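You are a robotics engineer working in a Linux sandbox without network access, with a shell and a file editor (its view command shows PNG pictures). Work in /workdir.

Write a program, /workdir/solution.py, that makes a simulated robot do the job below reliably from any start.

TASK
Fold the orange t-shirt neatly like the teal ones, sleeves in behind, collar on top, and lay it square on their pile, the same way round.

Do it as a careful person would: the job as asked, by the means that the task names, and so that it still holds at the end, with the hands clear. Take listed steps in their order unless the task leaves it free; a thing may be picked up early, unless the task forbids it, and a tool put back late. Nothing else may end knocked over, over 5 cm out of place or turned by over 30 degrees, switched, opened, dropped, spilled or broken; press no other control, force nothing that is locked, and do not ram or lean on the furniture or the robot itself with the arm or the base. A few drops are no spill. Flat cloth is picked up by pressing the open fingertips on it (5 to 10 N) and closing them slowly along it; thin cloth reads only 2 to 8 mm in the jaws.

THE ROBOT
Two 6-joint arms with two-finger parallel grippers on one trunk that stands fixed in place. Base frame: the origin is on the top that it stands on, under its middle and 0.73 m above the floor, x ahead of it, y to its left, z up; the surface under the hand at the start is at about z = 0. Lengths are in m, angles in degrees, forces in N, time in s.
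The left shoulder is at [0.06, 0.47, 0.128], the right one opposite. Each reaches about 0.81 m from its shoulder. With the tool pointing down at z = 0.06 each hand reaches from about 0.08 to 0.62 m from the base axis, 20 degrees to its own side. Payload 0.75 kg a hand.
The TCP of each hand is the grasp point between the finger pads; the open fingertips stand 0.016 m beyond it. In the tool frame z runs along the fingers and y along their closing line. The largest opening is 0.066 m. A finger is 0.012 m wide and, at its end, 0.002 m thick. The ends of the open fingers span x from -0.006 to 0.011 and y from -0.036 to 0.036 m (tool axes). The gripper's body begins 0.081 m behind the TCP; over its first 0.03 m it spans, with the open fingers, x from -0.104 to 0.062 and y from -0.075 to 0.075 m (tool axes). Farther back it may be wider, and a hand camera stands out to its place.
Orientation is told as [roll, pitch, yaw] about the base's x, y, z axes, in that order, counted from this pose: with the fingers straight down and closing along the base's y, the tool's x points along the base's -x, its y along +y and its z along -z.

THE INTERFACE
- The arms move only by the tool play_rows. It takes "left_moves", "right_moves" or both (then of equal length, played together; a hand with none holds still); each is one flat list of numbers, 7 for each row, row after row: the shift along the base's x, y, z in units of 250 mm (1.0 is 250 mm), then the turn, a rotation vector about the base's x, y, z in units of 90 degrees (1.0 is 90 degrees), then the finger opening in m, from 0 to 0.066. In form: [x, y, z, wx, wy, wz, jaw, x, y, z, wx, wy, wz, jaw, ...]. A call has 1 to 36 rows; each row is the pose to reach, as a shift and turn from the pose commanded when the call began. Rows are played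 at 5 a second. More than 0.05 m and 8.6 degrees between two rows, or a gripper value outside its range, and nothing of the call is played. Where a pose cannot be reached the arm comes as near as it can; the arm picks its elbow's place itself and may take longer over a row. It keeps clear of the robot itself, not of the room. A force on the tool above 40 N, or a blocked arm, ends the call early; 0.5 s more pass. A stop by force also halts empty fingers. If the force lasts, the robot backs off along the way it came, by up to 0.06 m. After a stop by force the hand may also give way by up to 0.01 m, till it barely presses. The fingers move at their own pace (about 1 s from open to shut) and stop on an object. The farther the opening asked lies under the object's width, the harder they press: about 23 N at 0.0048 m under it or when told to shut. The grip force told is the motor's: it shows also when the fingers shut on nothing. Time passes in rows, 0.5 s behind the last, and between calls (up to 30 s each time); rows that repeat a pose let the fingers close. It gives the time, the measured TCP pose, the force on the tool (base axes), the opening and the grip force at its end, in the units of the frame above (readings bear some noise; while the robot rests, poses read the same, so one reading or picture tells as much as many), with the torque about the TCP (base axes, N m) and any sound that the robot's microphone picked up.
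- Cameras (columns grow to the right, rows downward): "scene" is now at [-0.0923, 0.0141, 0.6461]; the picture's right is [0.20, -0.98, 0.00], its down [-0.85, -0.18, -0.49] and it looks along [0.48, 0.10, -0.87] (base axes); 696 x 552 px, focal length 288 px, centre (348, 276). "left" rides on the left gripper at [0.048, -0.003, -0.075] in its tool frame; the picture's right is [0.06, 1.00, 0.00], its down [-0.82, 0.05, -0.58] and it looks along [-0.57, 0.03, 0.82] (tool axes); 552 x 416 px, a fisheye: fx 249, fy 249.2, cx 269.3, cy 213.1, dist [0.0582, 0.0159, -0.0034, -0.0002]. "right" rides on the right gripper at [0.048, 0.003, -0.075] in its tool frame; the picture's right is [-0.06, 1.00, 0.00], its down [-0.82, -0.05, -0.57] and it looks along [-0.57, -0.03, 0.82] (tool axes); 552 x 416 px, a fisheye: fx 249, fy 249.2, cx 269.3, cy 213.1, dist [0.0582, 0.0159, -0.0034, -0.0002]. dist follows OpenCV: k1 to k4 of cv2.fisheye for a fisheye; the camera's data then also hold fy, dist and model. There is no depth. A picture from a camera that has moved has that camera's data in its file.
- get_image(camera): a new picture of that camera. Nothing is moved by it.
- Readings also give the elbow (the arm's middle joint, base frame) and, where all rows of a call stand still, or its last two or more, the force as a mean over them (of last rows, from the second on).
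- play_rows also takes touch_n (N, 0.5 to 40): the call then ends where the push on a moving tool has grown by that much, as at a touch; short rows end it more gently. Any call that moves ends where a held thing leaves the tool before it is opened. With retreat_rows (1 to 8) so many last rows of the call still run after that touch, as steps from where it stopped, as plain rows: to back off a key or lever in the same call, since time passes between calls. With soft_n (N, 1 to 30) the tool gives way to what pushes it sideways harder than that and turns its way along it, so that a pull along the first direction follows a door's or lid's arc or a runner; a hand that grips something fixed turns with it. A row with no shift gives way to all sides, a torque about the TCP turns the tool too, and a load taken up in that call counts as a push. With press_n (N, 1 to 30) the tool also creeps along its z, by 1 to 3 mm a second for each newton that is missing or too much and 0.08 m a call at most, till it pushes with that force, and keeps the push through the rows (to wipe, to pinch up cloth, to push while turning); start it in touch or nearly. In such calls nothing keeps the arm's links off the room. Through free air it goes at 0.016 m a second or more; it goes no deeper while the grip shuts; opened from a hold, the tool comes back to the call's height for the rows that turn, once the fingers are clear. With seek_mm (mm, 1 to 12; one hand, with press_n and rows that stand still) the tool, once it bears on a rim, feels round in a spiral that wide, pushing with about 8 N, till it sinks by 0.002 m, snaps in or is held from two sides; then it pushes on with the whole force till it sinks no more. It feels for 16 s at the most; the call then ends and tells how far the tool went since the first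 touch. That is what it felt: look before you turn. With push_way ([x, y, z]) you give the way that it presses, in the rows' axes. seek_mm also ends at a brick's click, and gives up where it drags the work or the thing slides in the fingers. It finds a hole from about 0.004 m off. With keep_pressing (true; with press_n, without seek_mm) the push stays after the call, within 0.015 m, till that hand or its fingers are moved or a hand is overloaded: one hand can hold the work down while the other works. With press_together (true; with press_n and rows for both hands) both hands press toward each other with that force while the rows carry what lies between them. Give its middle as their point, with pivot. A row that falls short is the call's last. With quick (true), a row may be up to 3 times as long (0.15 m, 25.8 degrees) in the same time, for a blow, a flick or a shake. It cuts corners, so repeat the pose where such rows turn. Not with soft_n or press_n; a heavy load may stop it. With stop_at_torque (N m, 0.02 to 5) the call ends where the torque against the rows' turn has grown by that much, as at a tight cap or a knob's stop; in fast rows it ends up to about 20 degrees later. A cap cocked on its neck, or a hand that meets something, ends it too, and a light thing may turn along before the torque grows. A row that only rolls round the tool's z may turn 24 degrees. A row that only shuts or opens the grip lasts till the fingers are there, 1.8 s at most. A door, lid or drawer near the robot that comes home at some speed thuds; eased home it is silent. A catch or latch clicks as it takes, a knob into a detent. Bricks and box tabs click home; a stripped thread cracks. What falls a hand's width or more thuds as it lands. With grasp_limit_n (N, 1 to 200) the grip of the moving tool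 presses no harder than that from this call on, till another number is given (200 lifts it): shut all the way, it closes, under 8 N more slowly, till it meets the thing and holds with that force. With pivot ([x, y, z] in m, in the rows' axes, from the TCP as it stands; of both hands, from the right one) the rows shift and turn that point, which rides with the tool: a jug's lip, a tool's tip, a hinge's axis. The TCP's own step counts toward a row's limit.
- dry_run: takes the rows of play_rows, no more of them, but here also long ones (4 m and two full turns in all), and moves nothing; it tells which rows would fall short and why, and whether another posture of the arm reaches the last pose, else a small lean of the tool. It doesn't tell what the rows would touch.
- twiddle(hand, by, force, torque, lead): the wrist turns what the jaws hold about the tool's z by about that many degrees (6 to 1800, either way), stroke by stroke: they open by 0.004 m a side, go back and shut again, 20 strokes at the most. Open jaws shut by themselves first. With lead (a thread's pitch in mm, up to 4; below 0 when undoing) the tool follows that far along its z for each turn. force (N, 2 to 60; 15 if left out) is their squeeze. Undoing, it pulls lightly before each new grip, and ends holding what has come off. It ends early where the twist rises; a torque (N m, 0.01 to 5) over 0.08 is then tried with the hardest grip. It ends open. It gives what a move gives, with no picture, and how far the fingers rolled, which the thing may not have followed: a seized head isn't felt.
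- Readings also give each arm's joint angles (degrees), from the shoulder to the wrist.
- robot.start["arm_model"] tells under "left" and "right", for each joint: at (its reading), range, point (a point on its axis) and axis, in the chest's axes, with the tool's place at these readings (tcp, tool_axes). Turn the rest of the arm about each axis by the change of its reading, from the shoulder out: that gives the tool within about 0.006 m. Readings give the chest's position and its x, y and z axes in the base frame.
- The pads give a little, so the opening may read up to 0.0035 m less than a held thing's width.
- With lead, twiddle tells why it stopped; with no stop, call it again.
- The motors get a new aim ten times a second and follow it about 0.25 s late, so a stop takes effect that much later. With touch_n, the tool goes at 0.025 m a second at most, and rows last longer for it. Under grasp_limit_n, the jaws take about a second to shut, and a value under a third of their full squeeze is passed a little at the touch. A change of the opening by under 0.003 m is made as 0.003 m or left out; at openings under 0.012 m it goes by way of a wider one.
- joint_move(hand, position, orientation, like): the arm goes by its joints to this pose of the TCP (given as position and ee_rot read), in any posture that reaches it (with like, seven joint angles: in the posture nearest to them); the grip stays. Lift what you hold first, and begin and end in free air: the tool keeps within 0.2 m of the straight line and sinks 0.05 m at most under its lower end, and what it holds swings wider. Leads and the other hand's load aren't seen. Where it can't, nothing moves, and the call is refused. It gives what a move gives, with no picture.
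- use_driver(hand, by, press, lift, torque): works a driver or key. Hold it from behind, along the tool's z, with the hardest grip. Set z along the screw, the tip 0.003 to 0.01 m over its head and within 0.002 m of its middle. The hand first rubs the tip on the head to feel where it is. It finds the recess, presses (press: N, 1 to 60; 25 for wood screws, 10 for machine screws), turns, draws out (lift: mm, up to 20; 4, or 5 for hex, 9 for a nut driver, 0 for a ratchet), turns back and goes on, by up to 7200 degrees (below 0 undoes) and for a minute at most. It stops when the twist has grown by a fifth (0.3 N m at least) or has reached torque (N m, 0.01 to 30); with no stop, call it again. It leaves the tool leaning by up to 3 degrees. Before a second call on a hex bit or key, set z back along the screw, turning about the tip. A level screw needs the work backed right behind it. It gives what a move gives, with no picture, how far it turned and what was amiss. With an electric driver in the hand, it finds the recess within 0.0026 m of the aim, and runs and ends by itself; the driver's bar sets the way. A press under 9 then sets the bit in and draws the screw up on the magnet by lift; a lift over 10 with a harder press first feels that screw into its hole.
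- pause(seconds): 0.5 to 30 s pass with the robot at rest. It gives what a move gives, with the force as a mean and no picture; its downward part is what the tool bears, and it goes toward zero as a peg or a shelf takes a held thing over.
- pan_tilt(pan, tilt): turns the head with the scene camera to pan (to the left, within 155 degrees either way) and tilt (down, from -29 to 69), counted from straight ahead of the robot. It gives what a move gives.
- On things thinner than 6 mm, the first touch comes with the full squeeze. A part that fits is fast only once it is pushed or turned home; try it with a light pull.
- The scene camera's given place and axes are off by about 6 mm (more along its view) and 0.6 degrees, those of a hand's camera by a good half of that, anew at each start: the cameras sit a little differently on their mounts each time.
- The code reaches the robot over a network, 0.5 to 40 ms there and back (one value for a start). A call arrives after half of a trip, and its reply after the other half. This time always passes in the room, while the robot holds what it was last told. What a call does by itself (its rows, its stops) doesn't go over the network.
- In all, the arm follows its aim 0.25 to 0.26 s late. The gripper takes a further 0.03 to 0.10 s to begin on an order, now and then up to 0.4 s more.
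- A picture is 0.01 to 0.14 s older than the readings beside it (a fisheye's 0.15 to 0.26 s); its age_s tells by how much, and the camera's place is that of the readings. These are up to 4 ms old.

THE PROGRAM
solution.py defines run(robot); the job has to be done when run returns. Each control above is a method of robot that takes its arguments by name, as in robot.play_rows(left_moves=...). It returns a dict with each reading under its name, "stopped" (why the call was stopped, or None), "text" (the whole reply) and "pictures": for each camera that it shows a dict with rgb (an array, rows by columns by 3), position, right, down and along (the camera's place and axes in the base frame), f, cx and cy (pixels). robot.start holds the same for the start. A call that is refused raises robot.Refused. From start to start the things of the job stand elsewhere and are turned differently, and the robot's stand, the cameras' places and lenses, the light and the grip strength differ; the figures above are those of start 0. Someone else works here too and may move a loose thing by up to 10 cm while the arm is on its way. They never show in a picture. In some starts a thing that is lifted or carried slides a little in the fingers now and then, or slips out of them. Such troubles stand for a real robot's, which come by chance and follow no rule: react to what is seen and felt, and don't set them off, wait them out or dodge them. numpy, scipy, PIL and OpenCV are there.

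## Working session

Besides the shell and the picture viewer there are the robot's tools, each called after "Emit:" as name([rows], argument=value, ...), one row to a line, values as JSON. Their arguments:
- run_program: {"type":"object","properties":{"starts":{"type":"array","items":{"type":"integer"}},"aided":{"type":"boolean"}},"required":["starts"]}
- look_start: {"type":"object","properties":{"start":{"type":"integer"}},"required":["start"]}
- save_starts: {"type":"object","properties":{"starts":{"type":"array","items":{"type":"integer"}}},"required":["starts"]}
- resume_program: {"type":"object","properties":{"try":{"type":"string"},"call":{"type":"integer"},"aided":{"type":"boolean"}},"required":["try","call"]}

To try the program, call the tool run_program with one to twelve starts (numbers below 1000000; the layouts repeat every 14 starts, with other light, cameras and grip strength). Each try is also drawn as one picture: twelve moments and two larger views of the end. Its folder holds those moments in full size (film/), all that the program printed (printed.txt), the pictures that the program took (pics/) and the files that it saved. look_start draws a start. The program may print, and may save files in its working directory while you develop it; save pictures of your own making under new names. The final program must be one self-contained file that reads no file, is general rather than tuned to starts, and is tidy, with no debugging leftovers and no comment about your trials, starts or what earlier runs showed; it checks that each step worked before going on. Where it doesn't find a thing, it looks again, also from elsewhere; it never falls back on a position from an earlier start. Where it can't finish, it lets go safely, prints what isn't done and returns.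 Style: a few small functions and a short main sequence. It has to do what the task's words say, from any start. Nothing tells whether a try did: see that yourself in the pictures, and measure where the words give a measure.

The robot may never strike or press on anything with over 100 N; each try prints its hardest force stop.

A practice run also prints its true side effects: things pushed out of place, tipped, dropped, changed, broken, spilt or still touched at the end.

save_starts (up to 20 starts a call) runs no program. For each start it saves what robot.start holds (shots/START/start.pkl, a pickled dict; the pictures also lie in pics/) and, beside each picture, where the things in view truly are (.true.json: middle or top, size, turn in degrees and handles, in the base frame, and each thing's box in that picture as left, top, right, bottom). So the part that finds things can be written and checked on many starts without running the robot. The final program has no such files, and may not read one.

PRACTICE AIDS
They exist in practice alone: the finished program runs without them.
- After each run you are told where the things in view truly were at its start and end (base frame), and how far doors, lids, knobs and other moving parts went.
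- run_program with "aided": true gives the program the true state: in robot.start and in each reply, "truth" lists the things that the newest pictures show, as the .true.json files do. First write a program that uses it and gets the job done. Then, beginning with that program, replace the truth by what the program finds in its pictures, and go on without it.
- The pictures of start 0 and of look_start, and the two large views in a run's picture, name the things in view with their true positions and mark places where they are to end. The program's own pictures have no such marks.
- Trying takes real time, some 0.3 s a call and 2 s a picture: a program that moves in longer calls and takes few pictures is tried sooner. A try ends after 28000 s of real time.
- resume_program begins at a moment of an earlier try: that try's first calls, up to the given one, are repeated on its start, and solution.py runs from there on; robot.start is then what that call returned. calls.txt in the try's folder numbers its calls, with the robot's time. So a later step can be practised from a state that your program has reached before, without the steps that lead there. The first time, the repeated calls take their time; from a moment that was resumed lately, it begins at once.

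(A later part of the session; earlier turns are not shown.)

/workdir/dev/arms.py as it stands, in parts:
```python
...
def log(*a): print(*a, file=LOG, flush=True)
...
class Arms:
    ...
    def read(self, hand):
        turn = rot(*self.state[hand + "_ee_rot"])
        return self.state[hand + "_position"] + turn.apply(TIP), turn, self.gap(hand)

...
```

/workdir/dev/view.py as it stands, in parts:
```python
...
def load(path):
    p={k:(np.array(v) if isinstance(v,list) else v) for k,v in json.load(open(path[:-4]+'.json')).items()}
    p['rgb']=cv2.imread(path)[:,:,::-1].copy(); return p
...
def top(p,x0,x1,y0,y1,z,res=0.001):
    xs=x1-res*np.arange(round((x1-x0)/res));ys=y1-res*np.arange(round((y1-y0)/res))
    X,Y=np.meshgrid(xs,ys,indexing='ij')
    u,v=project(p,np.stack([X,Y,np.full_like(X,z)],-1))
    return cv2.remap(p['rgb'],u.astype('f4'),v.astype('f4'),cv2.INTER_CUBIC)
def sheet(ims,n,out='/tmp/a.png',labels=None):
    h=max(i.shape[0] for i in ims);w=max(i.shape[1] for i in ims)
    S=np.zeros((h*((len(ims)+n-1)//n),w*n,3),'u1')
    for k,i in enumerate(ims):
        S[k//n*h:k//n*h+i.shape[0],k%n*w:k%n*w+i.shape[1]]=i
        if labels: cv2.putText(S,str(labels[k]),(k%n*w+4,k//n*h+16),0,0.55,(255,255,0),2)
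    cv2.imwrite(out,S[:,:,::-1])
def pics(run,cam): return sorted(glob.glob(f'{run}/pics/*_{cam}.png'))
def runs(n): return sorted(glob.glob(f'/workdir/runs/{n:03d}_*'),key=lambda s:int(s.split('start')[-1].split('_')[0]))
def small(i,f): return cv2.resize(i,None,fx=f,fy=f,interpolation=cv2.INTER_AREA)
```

View /tmp/a.png

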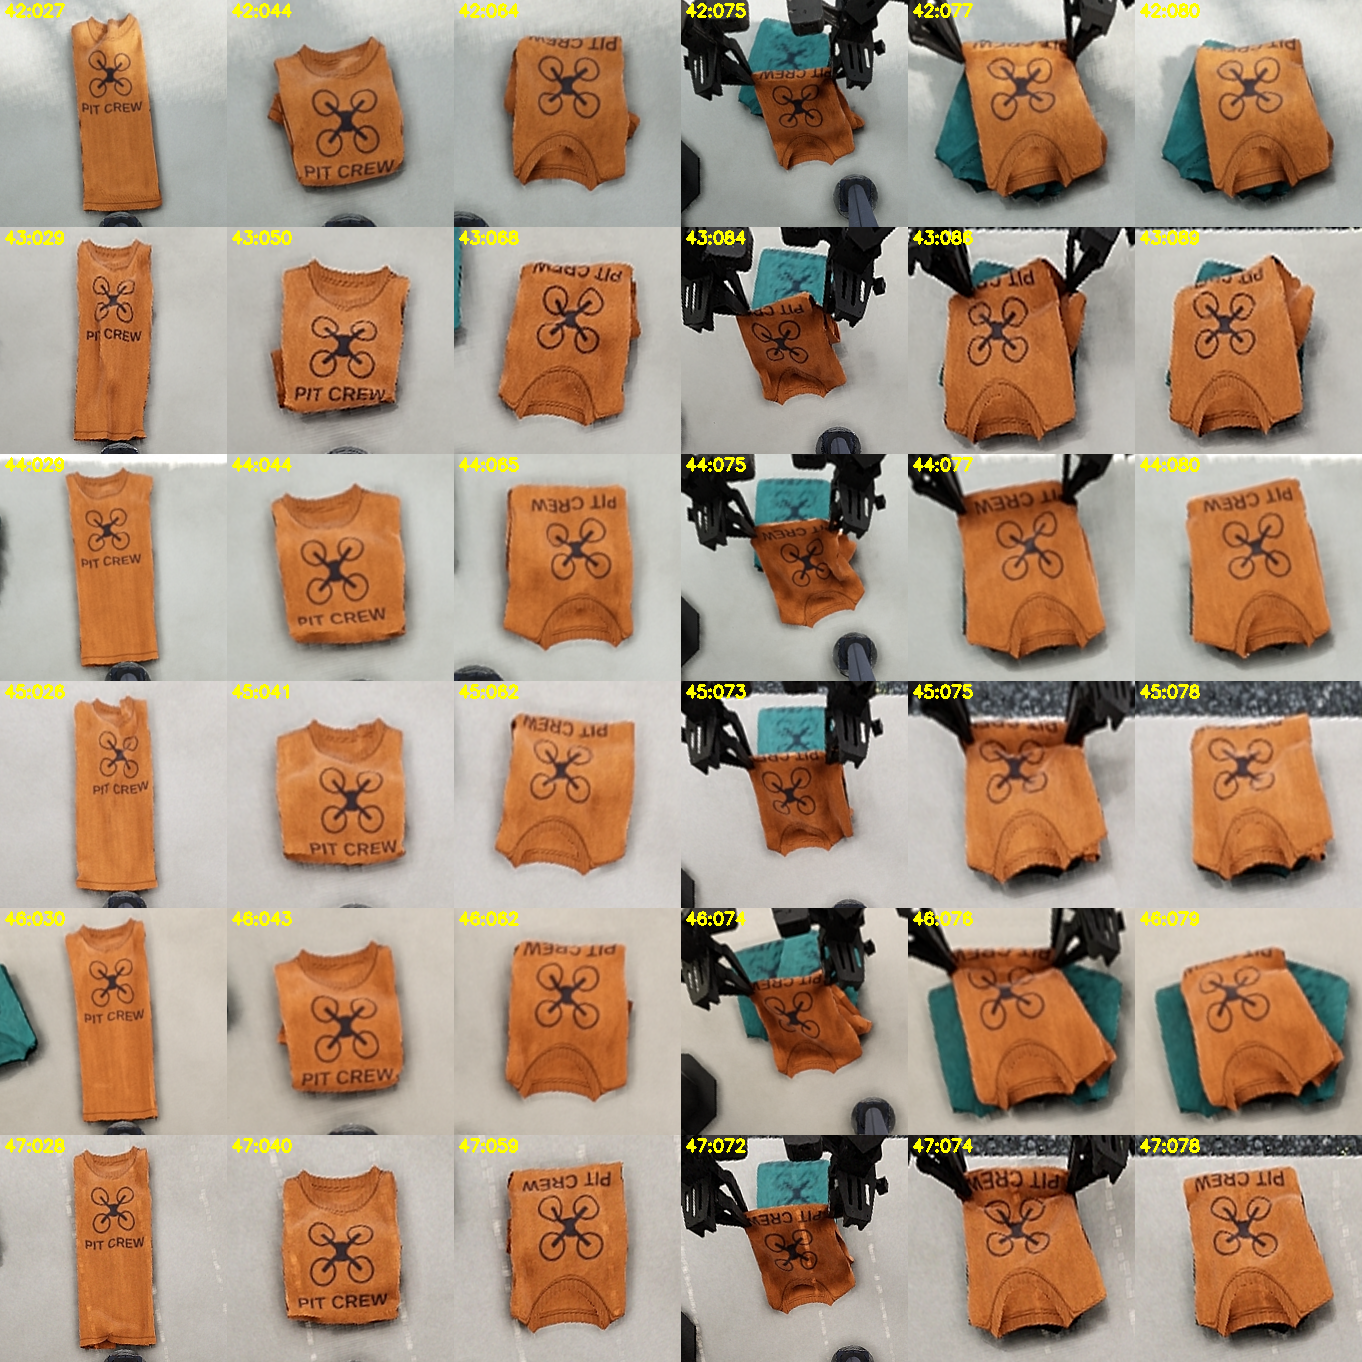

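View /tmp/b.png

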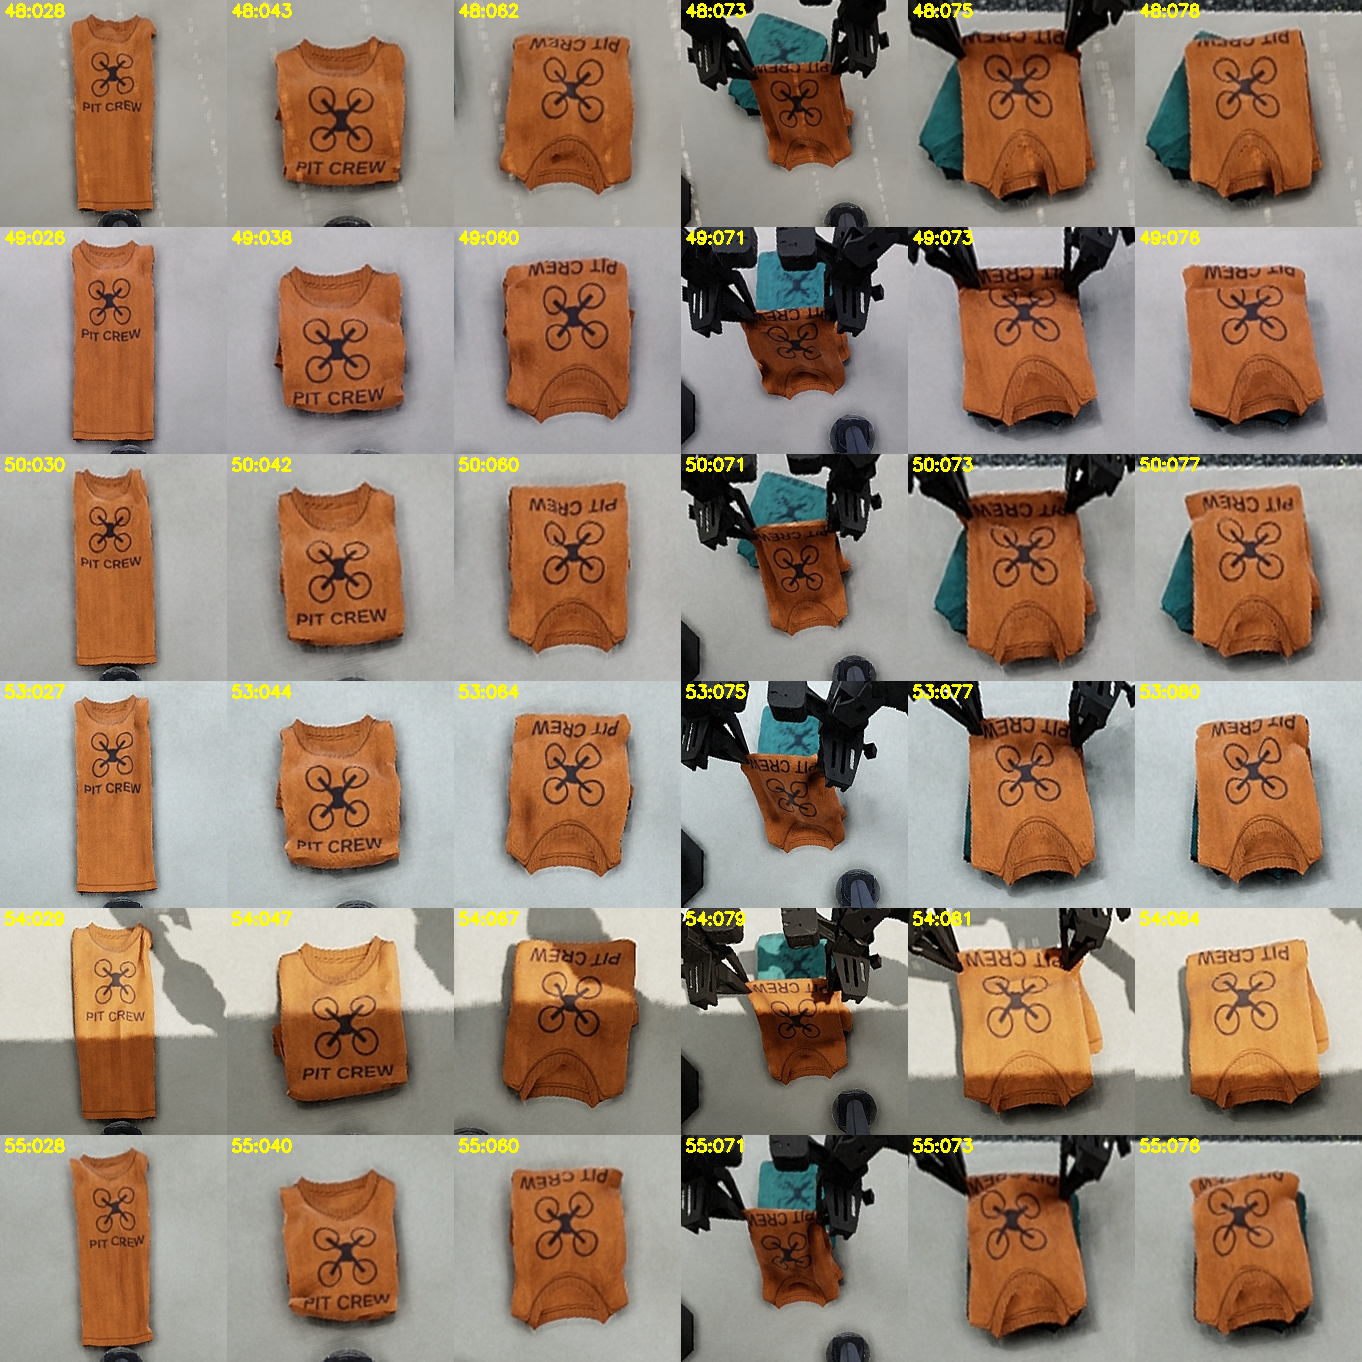

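```bash
cd /workdir && python3 - <<'E'
import re,glob,sys
sys.path.insert(0,'dev')
from view import runs
for r in runs(14):
    L=open(r+'/log.txt').read().split('\n'); print('==',r[-2:])
    on=False;out=[]
    for l in L:
        if l.startswith('see push'): on=True; out.append('\n  '+l[9:15])
        if l.startswith(('see work','see end')): on=False; out.append(' -> '+re.search(r'\[.*?\] \S+',l).group(0))
        if on:
            m=re.match(r'(press|pushing|pushed) .*tip=\[(-?\d+), (-?\d+), (-?\d+)\] aim=\[\S+ \S+ (-?\d+)\].*F=\[(\S+), (\S+), (\S+)\]',l)
            if m: out.append(f" {m[1][:2]}:z{m[4]}/a{m[5]} Fy{m[7]} Fz{m[8]}")
            m=re.match(r'  align left \[(.*?)\]',l)
            if m: out.append(' al['+' '.join(m[1].split())+']')
    print(''.join(out))
E
grep -A4 "^see work" runs/014_start*/log.txt | grep "truth teal" | sed 's/.*start//; s/.log.txt-//' | paste - - ; grep -E "^shut" runs/014_start*/log.txt | awk '{print $1,$2,$3,$(NF-1)}' | sed 's/runs.014_start//; s/.log.txt:shut//' | awk '{split($2,a,"="); if (a[2]>85) printf "%s %s %s %s | ", $1,$2,$3,$4}'
```

```text
== 42

  teal 7 al[-0.9 -3.7 1.7] pr:z4/a-5 Fy1.2 Fz3.0 pr:z1/a-9 Fy0.0 Fz16.9 pu:z9/a6 Fy2.1 Fz-1.4 pu:z8/a6 Fy0.3 Fz-2.5 pu:z11/a6 Fy5.9 Fz1.1 -> [293, 136] 3.4
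  orange al[2.9 4.2 3.3] pr:z4/a-5 Fy17.1 Fz6.3 pu:z5/a15 Fy-10.5 Fz-1.3 pu:z11/a15 Fy-7.0 Fz-2.0 pu:z18/a15 Fy-5.2 Fz-1.1 -> [297, 409] -2.9
== 43

  teal 8 al[-7.3 26.2 3.] pr:z3/a-5 Fy0.3 Fz7.1 pu:z14/a8 Fy1.8 Fz1.4 pu:z13/a8 Fy3.4 Fz-0.3 pu:z13/a8 Fy5.6 Fz2.6 -> [345, 102] -2.3
  orange al[9.1 -1.7 1.] pr:z11/a-5 Fy4.6 Fz16.3 pr:z11/a0 Fy13.8 Fz8.9 pu:z10/a22 Fy-9.6 Fz-0.7 pu:z17/a22 Fy-6.2 Fz0.7 pu:z23/a22 Fy-7.3 Fz6.1 -> [342, 430] 15.4
== 44

  teal 8 al[-5.8 -8.1 0.6] pr:z5/a-5 Fy-0.5 Fz3.3 pr:z3/a-9 Fy-0.3 Fz15.2 pu:z11/a8 Fy0.3 Fz-2.1 pu:z14/a8 Fy3.2 Fz1.5 pu:z12/a8 Fy4.8 Fz-0.6 -> [288, 129] 4.3
  orange al[-16.8 12. 7.6] pr:z2/a-5 Fy-12.6 Fz11.1 pu:z1/a13 Fy-12.3 Fz-0.6 pu:z6/a13 Fy-8.4 Fz-2.8 pu:z15/a13 Fy-8.4 Fz0.5 -> [282, 341] -4.1
== 45

  teal 7 al[-2.5 7.6 7.9] pr:z4/a-5 Fy1.3 Fz3.2 pr:z2/a-9 Fy-0.6 Fz20.1 pu:z5/a7 Fy0.6 Fz-2.0 pu:z13/a7 Fy3.5 Fz0.8 pu:z11/a7 Fy4.6 Fz0.2 -> [378, 132] 1.7
  orange al[-4.5 28.1 2.6] pr:z7/a-5 Fy16.6 Fz8.4 pu:z3/a18 Fy-12.5 Fz0.4 pu:z8/a18 Fy-8.3 Fz-1.2 pu:z12/a18 Fy-5.6 Fz-1.5 -> [379, 417] 9.2
== 46

  teal 7 al[3.4 4.6 4.8] pr:z9/a-5 Fy-1.4 Fz3.7 pu:z23/a14 Fy3.3 Fz3.3 pu:z23/a14 Fy2.5 Fz1.2 pu:z22/a14 Fy3.9 Fz2.0 -> [319, 175] 9.5
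  orange al[-12.1 14.7 5.2] pr:z19/a-5 Fy-3.4 Fz21.8 pr:z19/a0 Fy4.6 Fz16.4 pu:z26/a30 Fy-9.1 Fz0.8 pu:z28/a30 Fy-7.2 Fz-1.4 pu:z31/a30 Fy-6.5 Fz0.1 -> [236, 311] -43.3
== 47

  teal 8 al[-7.8 -0.6 3.5] pr:z6/a-5 Fy0.2 Fz3.6 pu:z18/a11 Fy1.6 Fz1.6 pu:z17/a11 Fy3.2 Fz0.0 pu:z18/a11 Fy4.6 Fz0.8 -> [348, 125] 2.8
  orange al[-19.5 3. 2.8] pr:z6/a-5 Fy6.8 Fz12.0 pu:z4/a17 Fy-13.3 Fz-1.6 pu:z10/a17 Fy-8.9 Fz-1.5 pu:z14/a17 Fy-7.3 Fz-1.0 -> [320, 368] 14.2
== 48

  teal 7 al[6.9 7.2 4.4] pr:z6/a-5 Fy0.9 Fz3.7 pu:z16/a11 Fy1.5 Fz-1.3 pu:z17/a11 Fy3.1 Fz0.5 pu:z16/a11 Fy6.0 Fz1.5 -> [348, 119] 4.6
  orange al[-18.9 29.4 1.2] pr:z4/a-5 Fy-5.2 Fz12.1 pu:z4/a15 Fy-13.9 Fz0.2 pu:z7/a15 Fy-8.7 Fz-2.1 pu:z13/a15 Fy-6.2 Fz-1.4 -> [303, 365] 28.5
== 49

  teal 7 al[-3.4 -0.2 4.5] pr:z3/a-5 Fy0.5 Fz3.3 pr:z2/a-9 Fy-0.8 Fz20.1 pu:z9/a7 Fy0.8 Fz-1.0 pu:z12/a7 Fy2.4 Fz1.8 pu:z9/a7 Fy4.8 Fz0.3 -> [307, 114] 0.8
  orange al[-6.3 -4.1 5.7] pr:z3/a-5 Fy5.1 Fz10.5 pu:z4/a14 Fy-9.8 Fz1.2 pu:z8/a14 Fy-8.0 Fz-2.5 pu:z15/a14 Fy-5.1 Fz-2.3 -> [294, 405] 0.9
== 50

  teal 7 al[-12.1 -6.3 0.5] pr:z4/a-5 Fy1.2 Fz3.8 pu:z9/a9 Fy1.4 Fz-0.7 pu:z13/a9 Fy2.0 Fz0.5 pu:z13/a9 Fy4.7 Fz-0.1 -> [337, 131] 2.1
  orange al[-15.2 2.6 3.8] pr:z6/a-5 Fy-7.3 Fz15.9 pr:z6/a0 Fy1.1 Fz8.7 pu:z5/a17 Fy-11.5 Fz-1.9 pu:z11/a17 Fy-7.6 Fz-2.1 pu:z18/a17 Fy-6.5 Fz1.2 -> [336, 396] 5.1
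== 53

  teal 8 al[-9. -12. 1.8] pr:z5/a-5 Fy0.7 Fz2.6 pr:z3/a-10 Fy-0.9 Fz12.8 pu:z7/a8 Fy1.1 Fz-1.6 pu:z7/a8 Fy-0.2 Fz-0.9 pu:z14/a8 Fy4.9 Fz0.9 -> [319, 132] -4.0
  orange al[3.7 21.6 5.3] pr:z1/a-5 Fy17.5 Fz2.7 pr:z1/a-10 Fy-6.3 Fz14.8 pu:z0/a12 Fy-11.1 Fz-2.8 pu:z7/a12 Fy-8.6 Fz-2.2 pu:z14/a12 Fy-6.6 Fz-0.4 -> [371, 367] -17.0
== 54

  teal 7 al[-3.4 -6.4 -0.8] pr:z4/a-5 Fy-0.5 Fz3.0 pr:z2/a-9 Fy-1.4 Fz17.1 pu:z8/a7 Fy0.8 Fz-2.1 pu:z9/a7 Fy2.6 Fz-1.8 pu:z11/a7 Fy4.7 Fz-0.4 -> [285, 138] 3.2
  orange al[-21.2 24.3 2.8] pr:z2/a-5 Fy13.1 Fz3.9 pu:z2/a13 Fy-11.0 Fz1.7 pu:z6/a13 Fy-7.9 Fz-2.1 pu:z13/a13 Fy-6.2 Fz-2.6 -> [307, 377] -18.0
== 55

  teal 7 al[-13.2 6.4 -0.8] pr:z4/a-5 Fy1.3 Fz3.3 pr:z2/a-9 Fy0.1 Fz15.0 pu:z7/a7 Fy3.2 Fz2.4 pu:z8/a7 Fy1.7 Fz1.8 pu:z10/a7 Fy4.2 Fz0.6 -> [336, 127] -0.5
  orange al[2.6 7.9 2.1] pr:z8/a-5 Fy16.2 Fz10.1 pu:z8/a19 Fy-10.2 Fz-1.4 pu:z15/a19 Fy-6.4 Fz-0.9 pu:z22/a19 Fy-7.2 Fz2.7 -> [378, 435] -17.7
42   truth teal [282, 129, 31] 91.0	42   truth teal [277, 133, 10] 92.0
43   truth teal [331, 92, 31] 86.0	43   truth teal [337, 101, 10] 86.0
44   truth teal [290, 132, 31] 93.0	44   truth teal [286, 136, 10] 93.0
45   truth teal [379, 119, 31] 91.0	45   truth teal [380, 124, 10] 91.0
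46   truth teal [301, 220, 10] 103.0	46   truth teal [317, 120, 28] 84.0
47   truth teal [358, 127, 31] 92.0	47   truth teal [356, 132, 10] 91.0
48   truth teal [342, 113, 31] 94.0	48   truth teal [339, 118, 10] 92.0
49   truth teal [305, 126, 31] 90.0	49   truth teal [303, 131, 10] 91.0
50   truth teal [343, 129, 31] 90.0	50   truth teal [342, 134, 10] 91.0
53   truth teal [311, 140, 31] 85.0	53   truth teal [315, 149, 10] 85.0
54   truth teal [296, 126, 31] 91.0	54   truth teal [292, 131, 10] 91.0
55   truth teal [334, 116, 31] 88.0	55   truth teal [335, 123, 10] 88.0
42 t=100.9 l gap=0.0045 | 42 t=100.9 r gap=0.0074 | 43 t=104.6 l gap=0.0022 | 43 t=104.6 r gap=0.0065 | 43 t=108.7 l gap=0.0028 | 43 t=112.9 l gap=0.0031 | 44 t=103.4 l gap=0.0081 | 44 t=103.4 r gap=0.0072 | 45 t=98.9 l gap=0.0077 | 45 t=98.9 r gap=0.0074 | 46 t=102.6 l gap=0.0074 | 46 t=102.6 r gap=0.008 | 47 t=103.9 l gap=0.0083 | 47 t=103.9 r gap=0.004 | 47 t=108.2 r gap=0.006 | 48 t=97.5 l gap=0.0065 | 48 t=97.5 r gap=0.0082 | 49 t=95.8 l gap=0.0069 | 49 t=95.8 r gap=0.0062 | 50 t=94.9 l gap=0.008 | 50 t=94.9 r gap=0.0074 | 53 t=106.4 l gap=0.0072 | 53 t=106.4 r gap=0.0067 | 54 t=105.0 l gap=0.0075 | 54 t=105.0 r gap=0.0095 | 55 t=100.4 l gap=0.0062 | 55 t=100.4 r gap=0.0082 | 
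```

```bash
cd /workdir && grep -B2 -A2 "FAILED" runs/014_start53/log.txt runs/012_start1/log.txt | cut -c1-170; for r in runs/014_*; do echo -n "${r: -2} "; grep "align" $r/log.txt | sed -n '5,6p;9,10p' | sed -E 's/  align (l|r)\w+ /\1/; s/ +/ /g' | tr '\n' '|'; echo; done; python3 - <<'E'
import sys; sys.path.insert(0,'/workdir/dev')
from view import *
ims=[];lab=[]
for r,idx in (('runs/014_start53',2),('runs/012_start1',2),('runs/014_start47',2),):
    for cam in ('left','right'):
        P=pics(r,cam); ims.append(small(load(P[idx+1])['rgb'],0.6)); lab.append(r[-2:]+os.path.basename(P[idx+1]))
for r in ('runs/014_start53',):
    for cam,i in (('left',5),('right',5)):
        P=pics(r,cam); ims.append(small(load(P[i])['rgb'],0.6)); lab.append(r[-2:]+os.path.basename(P[i]))
sheet(ims,4,labels=lab)
E
```

```text
runs/014_start53/log.txt-   truth teal [366, 427, 10] 70.0
runs/014_start53/log.txt-  align left [-1.4 17.4  0.8] [-2.4 -1.7 -1. ] [ 3.1 26. ] 144
runs/014_start53/log.txt:  ALIGN FAILED
runs/014_start53/log.txt-  align right [  7.6 -18.8   0.4] [-4.6 -1.6  0.2] [0.7 1.4] 88
runs/014_start53/log.txt-press t=40.9 l tip=[274, 68, 10] aim=[273, 69, -7] rot=[-0.9, -28.5, -88.4] F=[-0.6, 2.9, 12.7] gap=0.0498 gf=0.0
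--
runs/012_start1/log.txt-   truth teal [307, 396, 10] 108.0
runs/012_start1/log.txt-  align left [12.6 34.7 -5.1] [-4.  -1.5  5.6] [ 5.3 10.6] 173
runs/012_start1/log.txt:  ALIGN FAILED
runs/012_start1/log.txt-  align right [-3.1  5.5  2.6] [-3.1 -0.1 -0.9] [0.7 1.4] 139
runs/012_start1/log.txt-press t=41.2 l tip=[251, 79, 15] aim=[249, 84, -7] rot=[0.0, -29.5, -91.8] F=[2.2, 1.1, 19.5] gap=0.0479 gf=0.4
42 l[14.5 13.1 14.2] [ 0.6 -0.4 -1. ] [1.2 2.8] 106|r[ 3.5 6.5 -2.2] [-4.3 -2.9 1.2] [0.9 1.3] 134|l[15.5 1.1 -2.2] [ 2.5 4.9 -1.9] [1.3 2.6] 97|r[10.4 7.9 -5.3] [-7.2 4.5 2.1] [1.3 2.7] 123|
43 l[19.8 -5.3 1.5] [ 4.5 -6.3 -2. ] [0.6 1. ] 89|r[7.8 6.5 1.9] [-2.2 0.1 -2.1] [0.9 1.8] 99|l[16.2 2.6 -4.3] [ 6.2 -1.2 -2.4] [1.6 2.5] 114|r[13.2 7.4 0.5] [-1. 4.5 -0.5] [1.5 3.3] 98|
44 l[4. 2.6 7.7] [1.9 1.2 0.7] [0.8 1.7] 85|r[5.3 2.8 4.3] [-1.7 2.2 -2.7] [0.8 1.4] 85|l[ 0.2 -5.1 -3.3] [2.3 6.6 0.5] [1. 2.] 114|r[-3.5 -1.6 4.6] [-2.5 4.4 -1.9] [0.9 1.9] 111|
45 l[-0.6 26.7 10.7] [ 0.7 -1.2 0.2] [0.7 1.5] 96|r[ 0.3 -3.7 0.1] [-1.2 -0. 0.3] [0.5 1. ] 88|l[ 4.8 17.2 0.6] [ 5.4 6.5 -1.9] [1.3 2.2] 113|r[-1.4 6.8 -5.7] [-0. 6.9 1.9] [1.2 2.2] 119|
46 l[ 9.6 11.6 12.2] [-0.9 -0.3 -0.5] [0.8 1.3] 98|r[15.2 7.2 3.3] [-4.7 -1.4 0.6] [0.7 0.9] 74|l[13.6 0.8 1.4] [ 2.8 7.9 -1.6] [1.1 2.3] 117|r[10.4 -0.5 -2.9] [-1.6 4.4 3.6] [1.2 2.3] 110|
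47 l[ 4.5 12.6 15.5] [ 1. 0.4 -1.2] [0.8 1.9] 125|r[ 5.5 -2.3 0.6] [-3.7 -0.5 2.8] [0.4 0.9] 92|l[-1.7 -1.2 0.5] [ 3.4 6.2 -0.4] [1.1 2.6] 138|r[-13.2 6.4 -3.2] [-7.3 2.8 2.7] [1.3 2.4] 142|
48 l[11.5 5.7 12.9] [-1.9 0.4 0.6] [0.7 1.2] 87|r[15.2 0.1 13. ] [-0.5 2.1 -0.9] [1.1 1.8] 87|l[ 5.9 -2.8 1.3] [-0.1 7.1 0.9] [1.4 2.1] 125|r[10.4 9. 5.8] [ 0.4 6.1 -0.2] [1.2 2. ] 125|
49 l[ 9.7 -1.2 16.4] [ 1.1 0.3 -1.5] [0.9 1.3] 105|r[ 1.4 -14.2 6.9] [-4.8 0.2 0.3] [0.8 1.2] 78|l[9.8 1.4 0. ] [-0.1 7.7 -0.5] [1.3 3.5] 131|r[ 8.3 -18.2 -2.9] [-3. 8.1 2.6] [1.1 1.8] 106|
50 l[8.9 2.6 7. ] [-0. -2. -1.3] [ 0.7 41.3] 123|r[ 6.2 6.3 -3.6] [-1.9 -0.4 1.1] [0.4 0.6] 71|l[1.4 0.8 0.2] [3.5 3.5 0.3] [1.3 2.6] 100|r[-6.4 6. -2.7] [-5.7 3.4 1.6] [1.1 2.3] 119|
53 l[-1.4 17.4 0.8] [-2.4 -1.7 -1. ] [ 3.1 26. ] 144|r[ 7.6 -18.8 0.4] [-4.6 -1.6 0.2] [0.7 1.4] 88|l[ 2.7 3. -4.2] [ 4.5 3.5 -1.9] [1.7 2.6] 94|r[ 8.1 -4.7 -2.3] [-6.6 5.5 1.8] [1.4 2.1] 121|
54 l[10.3 -1.7 12.3] [-0.3 -0.9 0.5] [0.8 1.4] 79|r[ 0.2 10.1 -3.7] [-4.8 -2.5 2.1] [0.8 1.1] 138|l[-7.3 -1.1 0.3] [2.9 3. 0.1] [1.4 4. ] 111|r[-7.5 13.4 -7.8] [-6.3 2.9 4.4] [1.4 2.2] 123|
55 l[10.2 8.3 3.8] [ 0.5 -2.4 -1.5] [1.2 2. ] 91|r[14.8 3.3 0.8] [ 0.9 -1.6 0.6] [1.4 3.3] 98|l[-0.4 2.2 -1.2] [ 4.2 1.9 -1.7] [1.4 2.7] 118|r[ 2.6 4.4 -0.6] [-4.4 2.9 2. ] [1.1 1.7] 96|
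```

View /tmp/a.png

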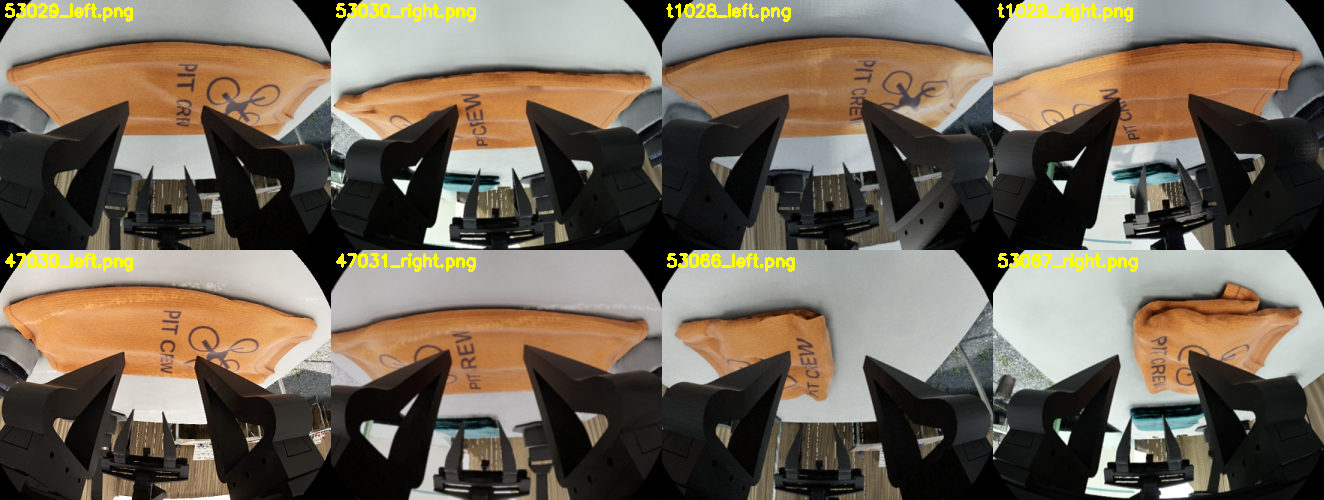

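```bash
cd /workdir && cat > dev/t3.py <<'E'
import sys; sys.path.insert(0,'/workdir/dev')
from view import *
from see import *
import re
def ink(rgb):
    r=cv2.GaussianBlur(rgb[...,0].astype('f4'),(0,0),1.2)
    base=cv2.morphologyEx(r,cv2.MORPH_CLOSE,np.ones((15,15)))
    return 1-r/(base+1), base
def tip_of(p,hand):
    s=1 if hand=='left' else -1
    A=np.array([[0.06*s,1,0],[-0.82,0.05*s,-0.575],[-0.57,0.03*s,0.82]]); u,_,vt=np.linalg.svd(A); A=u@vt
    R=np.array([p['right'],p['down'],p['along']]).T@A
    return p['position']-R@np.array([0.048,-0.003*s,-0.075-0.016])
ims=[];lab=[]
for r in runs(14):
    Lg=open(r+'/log.txt').read()
    al=[np.array(m.split(),float)/1e3 for m in re.findall(r'align \w+ \[(.*?)\]',Lg)]
    out=r[-2:]
    for stage,si,ci,ai,z in (('half',4,(3,3),(4,5),0.01),('xfer',8,(5,5),(8,9),0.024)):
      S=load(pics(r,'scene')[si]); res=[]
      for hand,c,a in zip(('left','right'),ci,ai):
        p=load(pics(r,hand)[c]); t=tip_of(p,hand); s=1 if hand=='left' else -1
        cx,cy=t[0]+(0.02 if stage=='half' else -0.04),t[1]-s*0.015
        Hh=top(p,cx-0.05,cx+0.05,cy-0.035,cy+0.035,z); Ss=top(S,cx-0.08,cx+0.08,cy-0.065,cy+0.065,z)
        hi,hb=ink(Hh); si_,_=ink(Ss)
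        m=cv2.erode((hb>0.6*np.percentile(hb,80)).astype('u1'),np.ones((5,5)))
        cc=cv2.matchTemplate(si_,hi,cv2.TM_CCOEFF_NORMED,mask=m); cc[~np.isfinite(cc)]=0
        i,j=np.unravel_index(cc.argmax(),cc.shape); e=np.array([30-i,30-j])
        res.append(e-al[a][:2]*1e3); out+=f" | {hand[0]} edge {np.round(al[a][:2]*1e3).astype(int)} print {e} c={cc.max():.2f}"
        if len(ims)<48: ims+= [Hh,Ss]; lab+=[r[-2:]+hand[0],'']
      out+=f" ddx={res[0][0]-res[1][0]:.0f}"
    print(out)
sheet(ims,8,labels=lab)
E
python3 dev/t3.py
```

```text
42 | l edge [14 13] print [20  5] c=0.46 | r edge [4 6] print [12  0] c=0.63 ddx=-3 | l edge [16  1] print [-30  17] c=0.31 | r edge [10  8] print [10 -9] c=0.38 ddx=-45
43 | l edge [20 -5] print [16  6] c=0.32 | r edge [8 6] print [11  3] c=0.40 ddx=-7 | l edge [16  3] print [30 22] c=0.34 | r edge [13  7] print [-30  -5] c=0.31 ddx=57
44 | l edge [4 3] print [4 0] c=0.52 | r edge [5 3] print [ 3 -3] c=0.59 ddx=2 | l edge [ 0 -5] print [-2 -4] c=0.59 | r edge [-4 -2] print [-3  8] c=0.64 ddx=-3
45 | l edge [-1 27] print [ 7 27] c=0.46 | r edge [ 0 -4] print [0 2] c=0.62 ddx=8 | l edge [ 5 17] print [ 3 21] c=0.48 | r edge [-1  7] print [-5  4] c=0.45 ddx=2
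46 | l edge [10 12] print [13  2] c=0.52 | r edge [15  7] print [ 7 -1] c=0.57 ddx=12 | l edge [14  1] print [11 -2] c=0.61 | r edge [10  0] print [-30 -13] c=0.30 ddx=38
47 | l edge [ 4 13] print [-3 -4] c=0.44 | r edge [ 6 -2] print [-16  -5] c=0.66 ddx=14 | l edge [-2 -1] print [-4 -1] c=0.49 | r edge [-13   6] print [-13 -16] c=0.40 ddx=-2
48 | l edge [12  6] print [13 -5] c=0.65 | r edge [15  0] print [13  1] c=0.50 ddx=4 | l edge [ 6 -3] print [ 8 -4] c=0.69 | r edge [10  9] print [10  9] c=0.54 ddx=2
49 | l edge [10 -1] print [  8 -13] c=0.64 | r edge [  1 -14] print [  2 -19] c=0.55 ddx=-2 | l edge [10  1] print [11 -8] c=0.55 | r edge [  8 -18] print [  4 -30] c=0.59 ddx=6
50 | l edge [9 3] print [ 9 -8] c=0.55 | r edge [6 6] print [-8  4] c=0.62 ddx=14 | l edge [1 1] print [ 4 -1] c=0.64 | r edge [-6  6] print [-3 -8] c=0.45 ddx=-1
53 | l edge [-1 17] print [11 -8] c=0.53 | r edge [  8 -19] print [  6 -21] c=0.77 ddx=14 | l edge [3 3] print [-30   9] c=0.44 | r edge [ 8 -5] print [-15 -14] c=0.19 ddx=-10
54 | l edge [10 -2] print [ 5 -3] c=0.52 | r edge [ 0 10] print [-7  1] c=0.59 ddx=2 | l edge [-7 -1] print [-7 -3] c=0.67 | r edge [-8 13] print [  1 -18] c=0.43 ddx=-8
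55 | l edge [10  8] print [5 8] c=0.53 | r edge [15  3] print [ 1 19] c=0.45 ddx=9 | l edge [0 2] print [ 1 13] c=0.46 | r edge [3 4] print [7 7] c=0.26 ddx=-3
```

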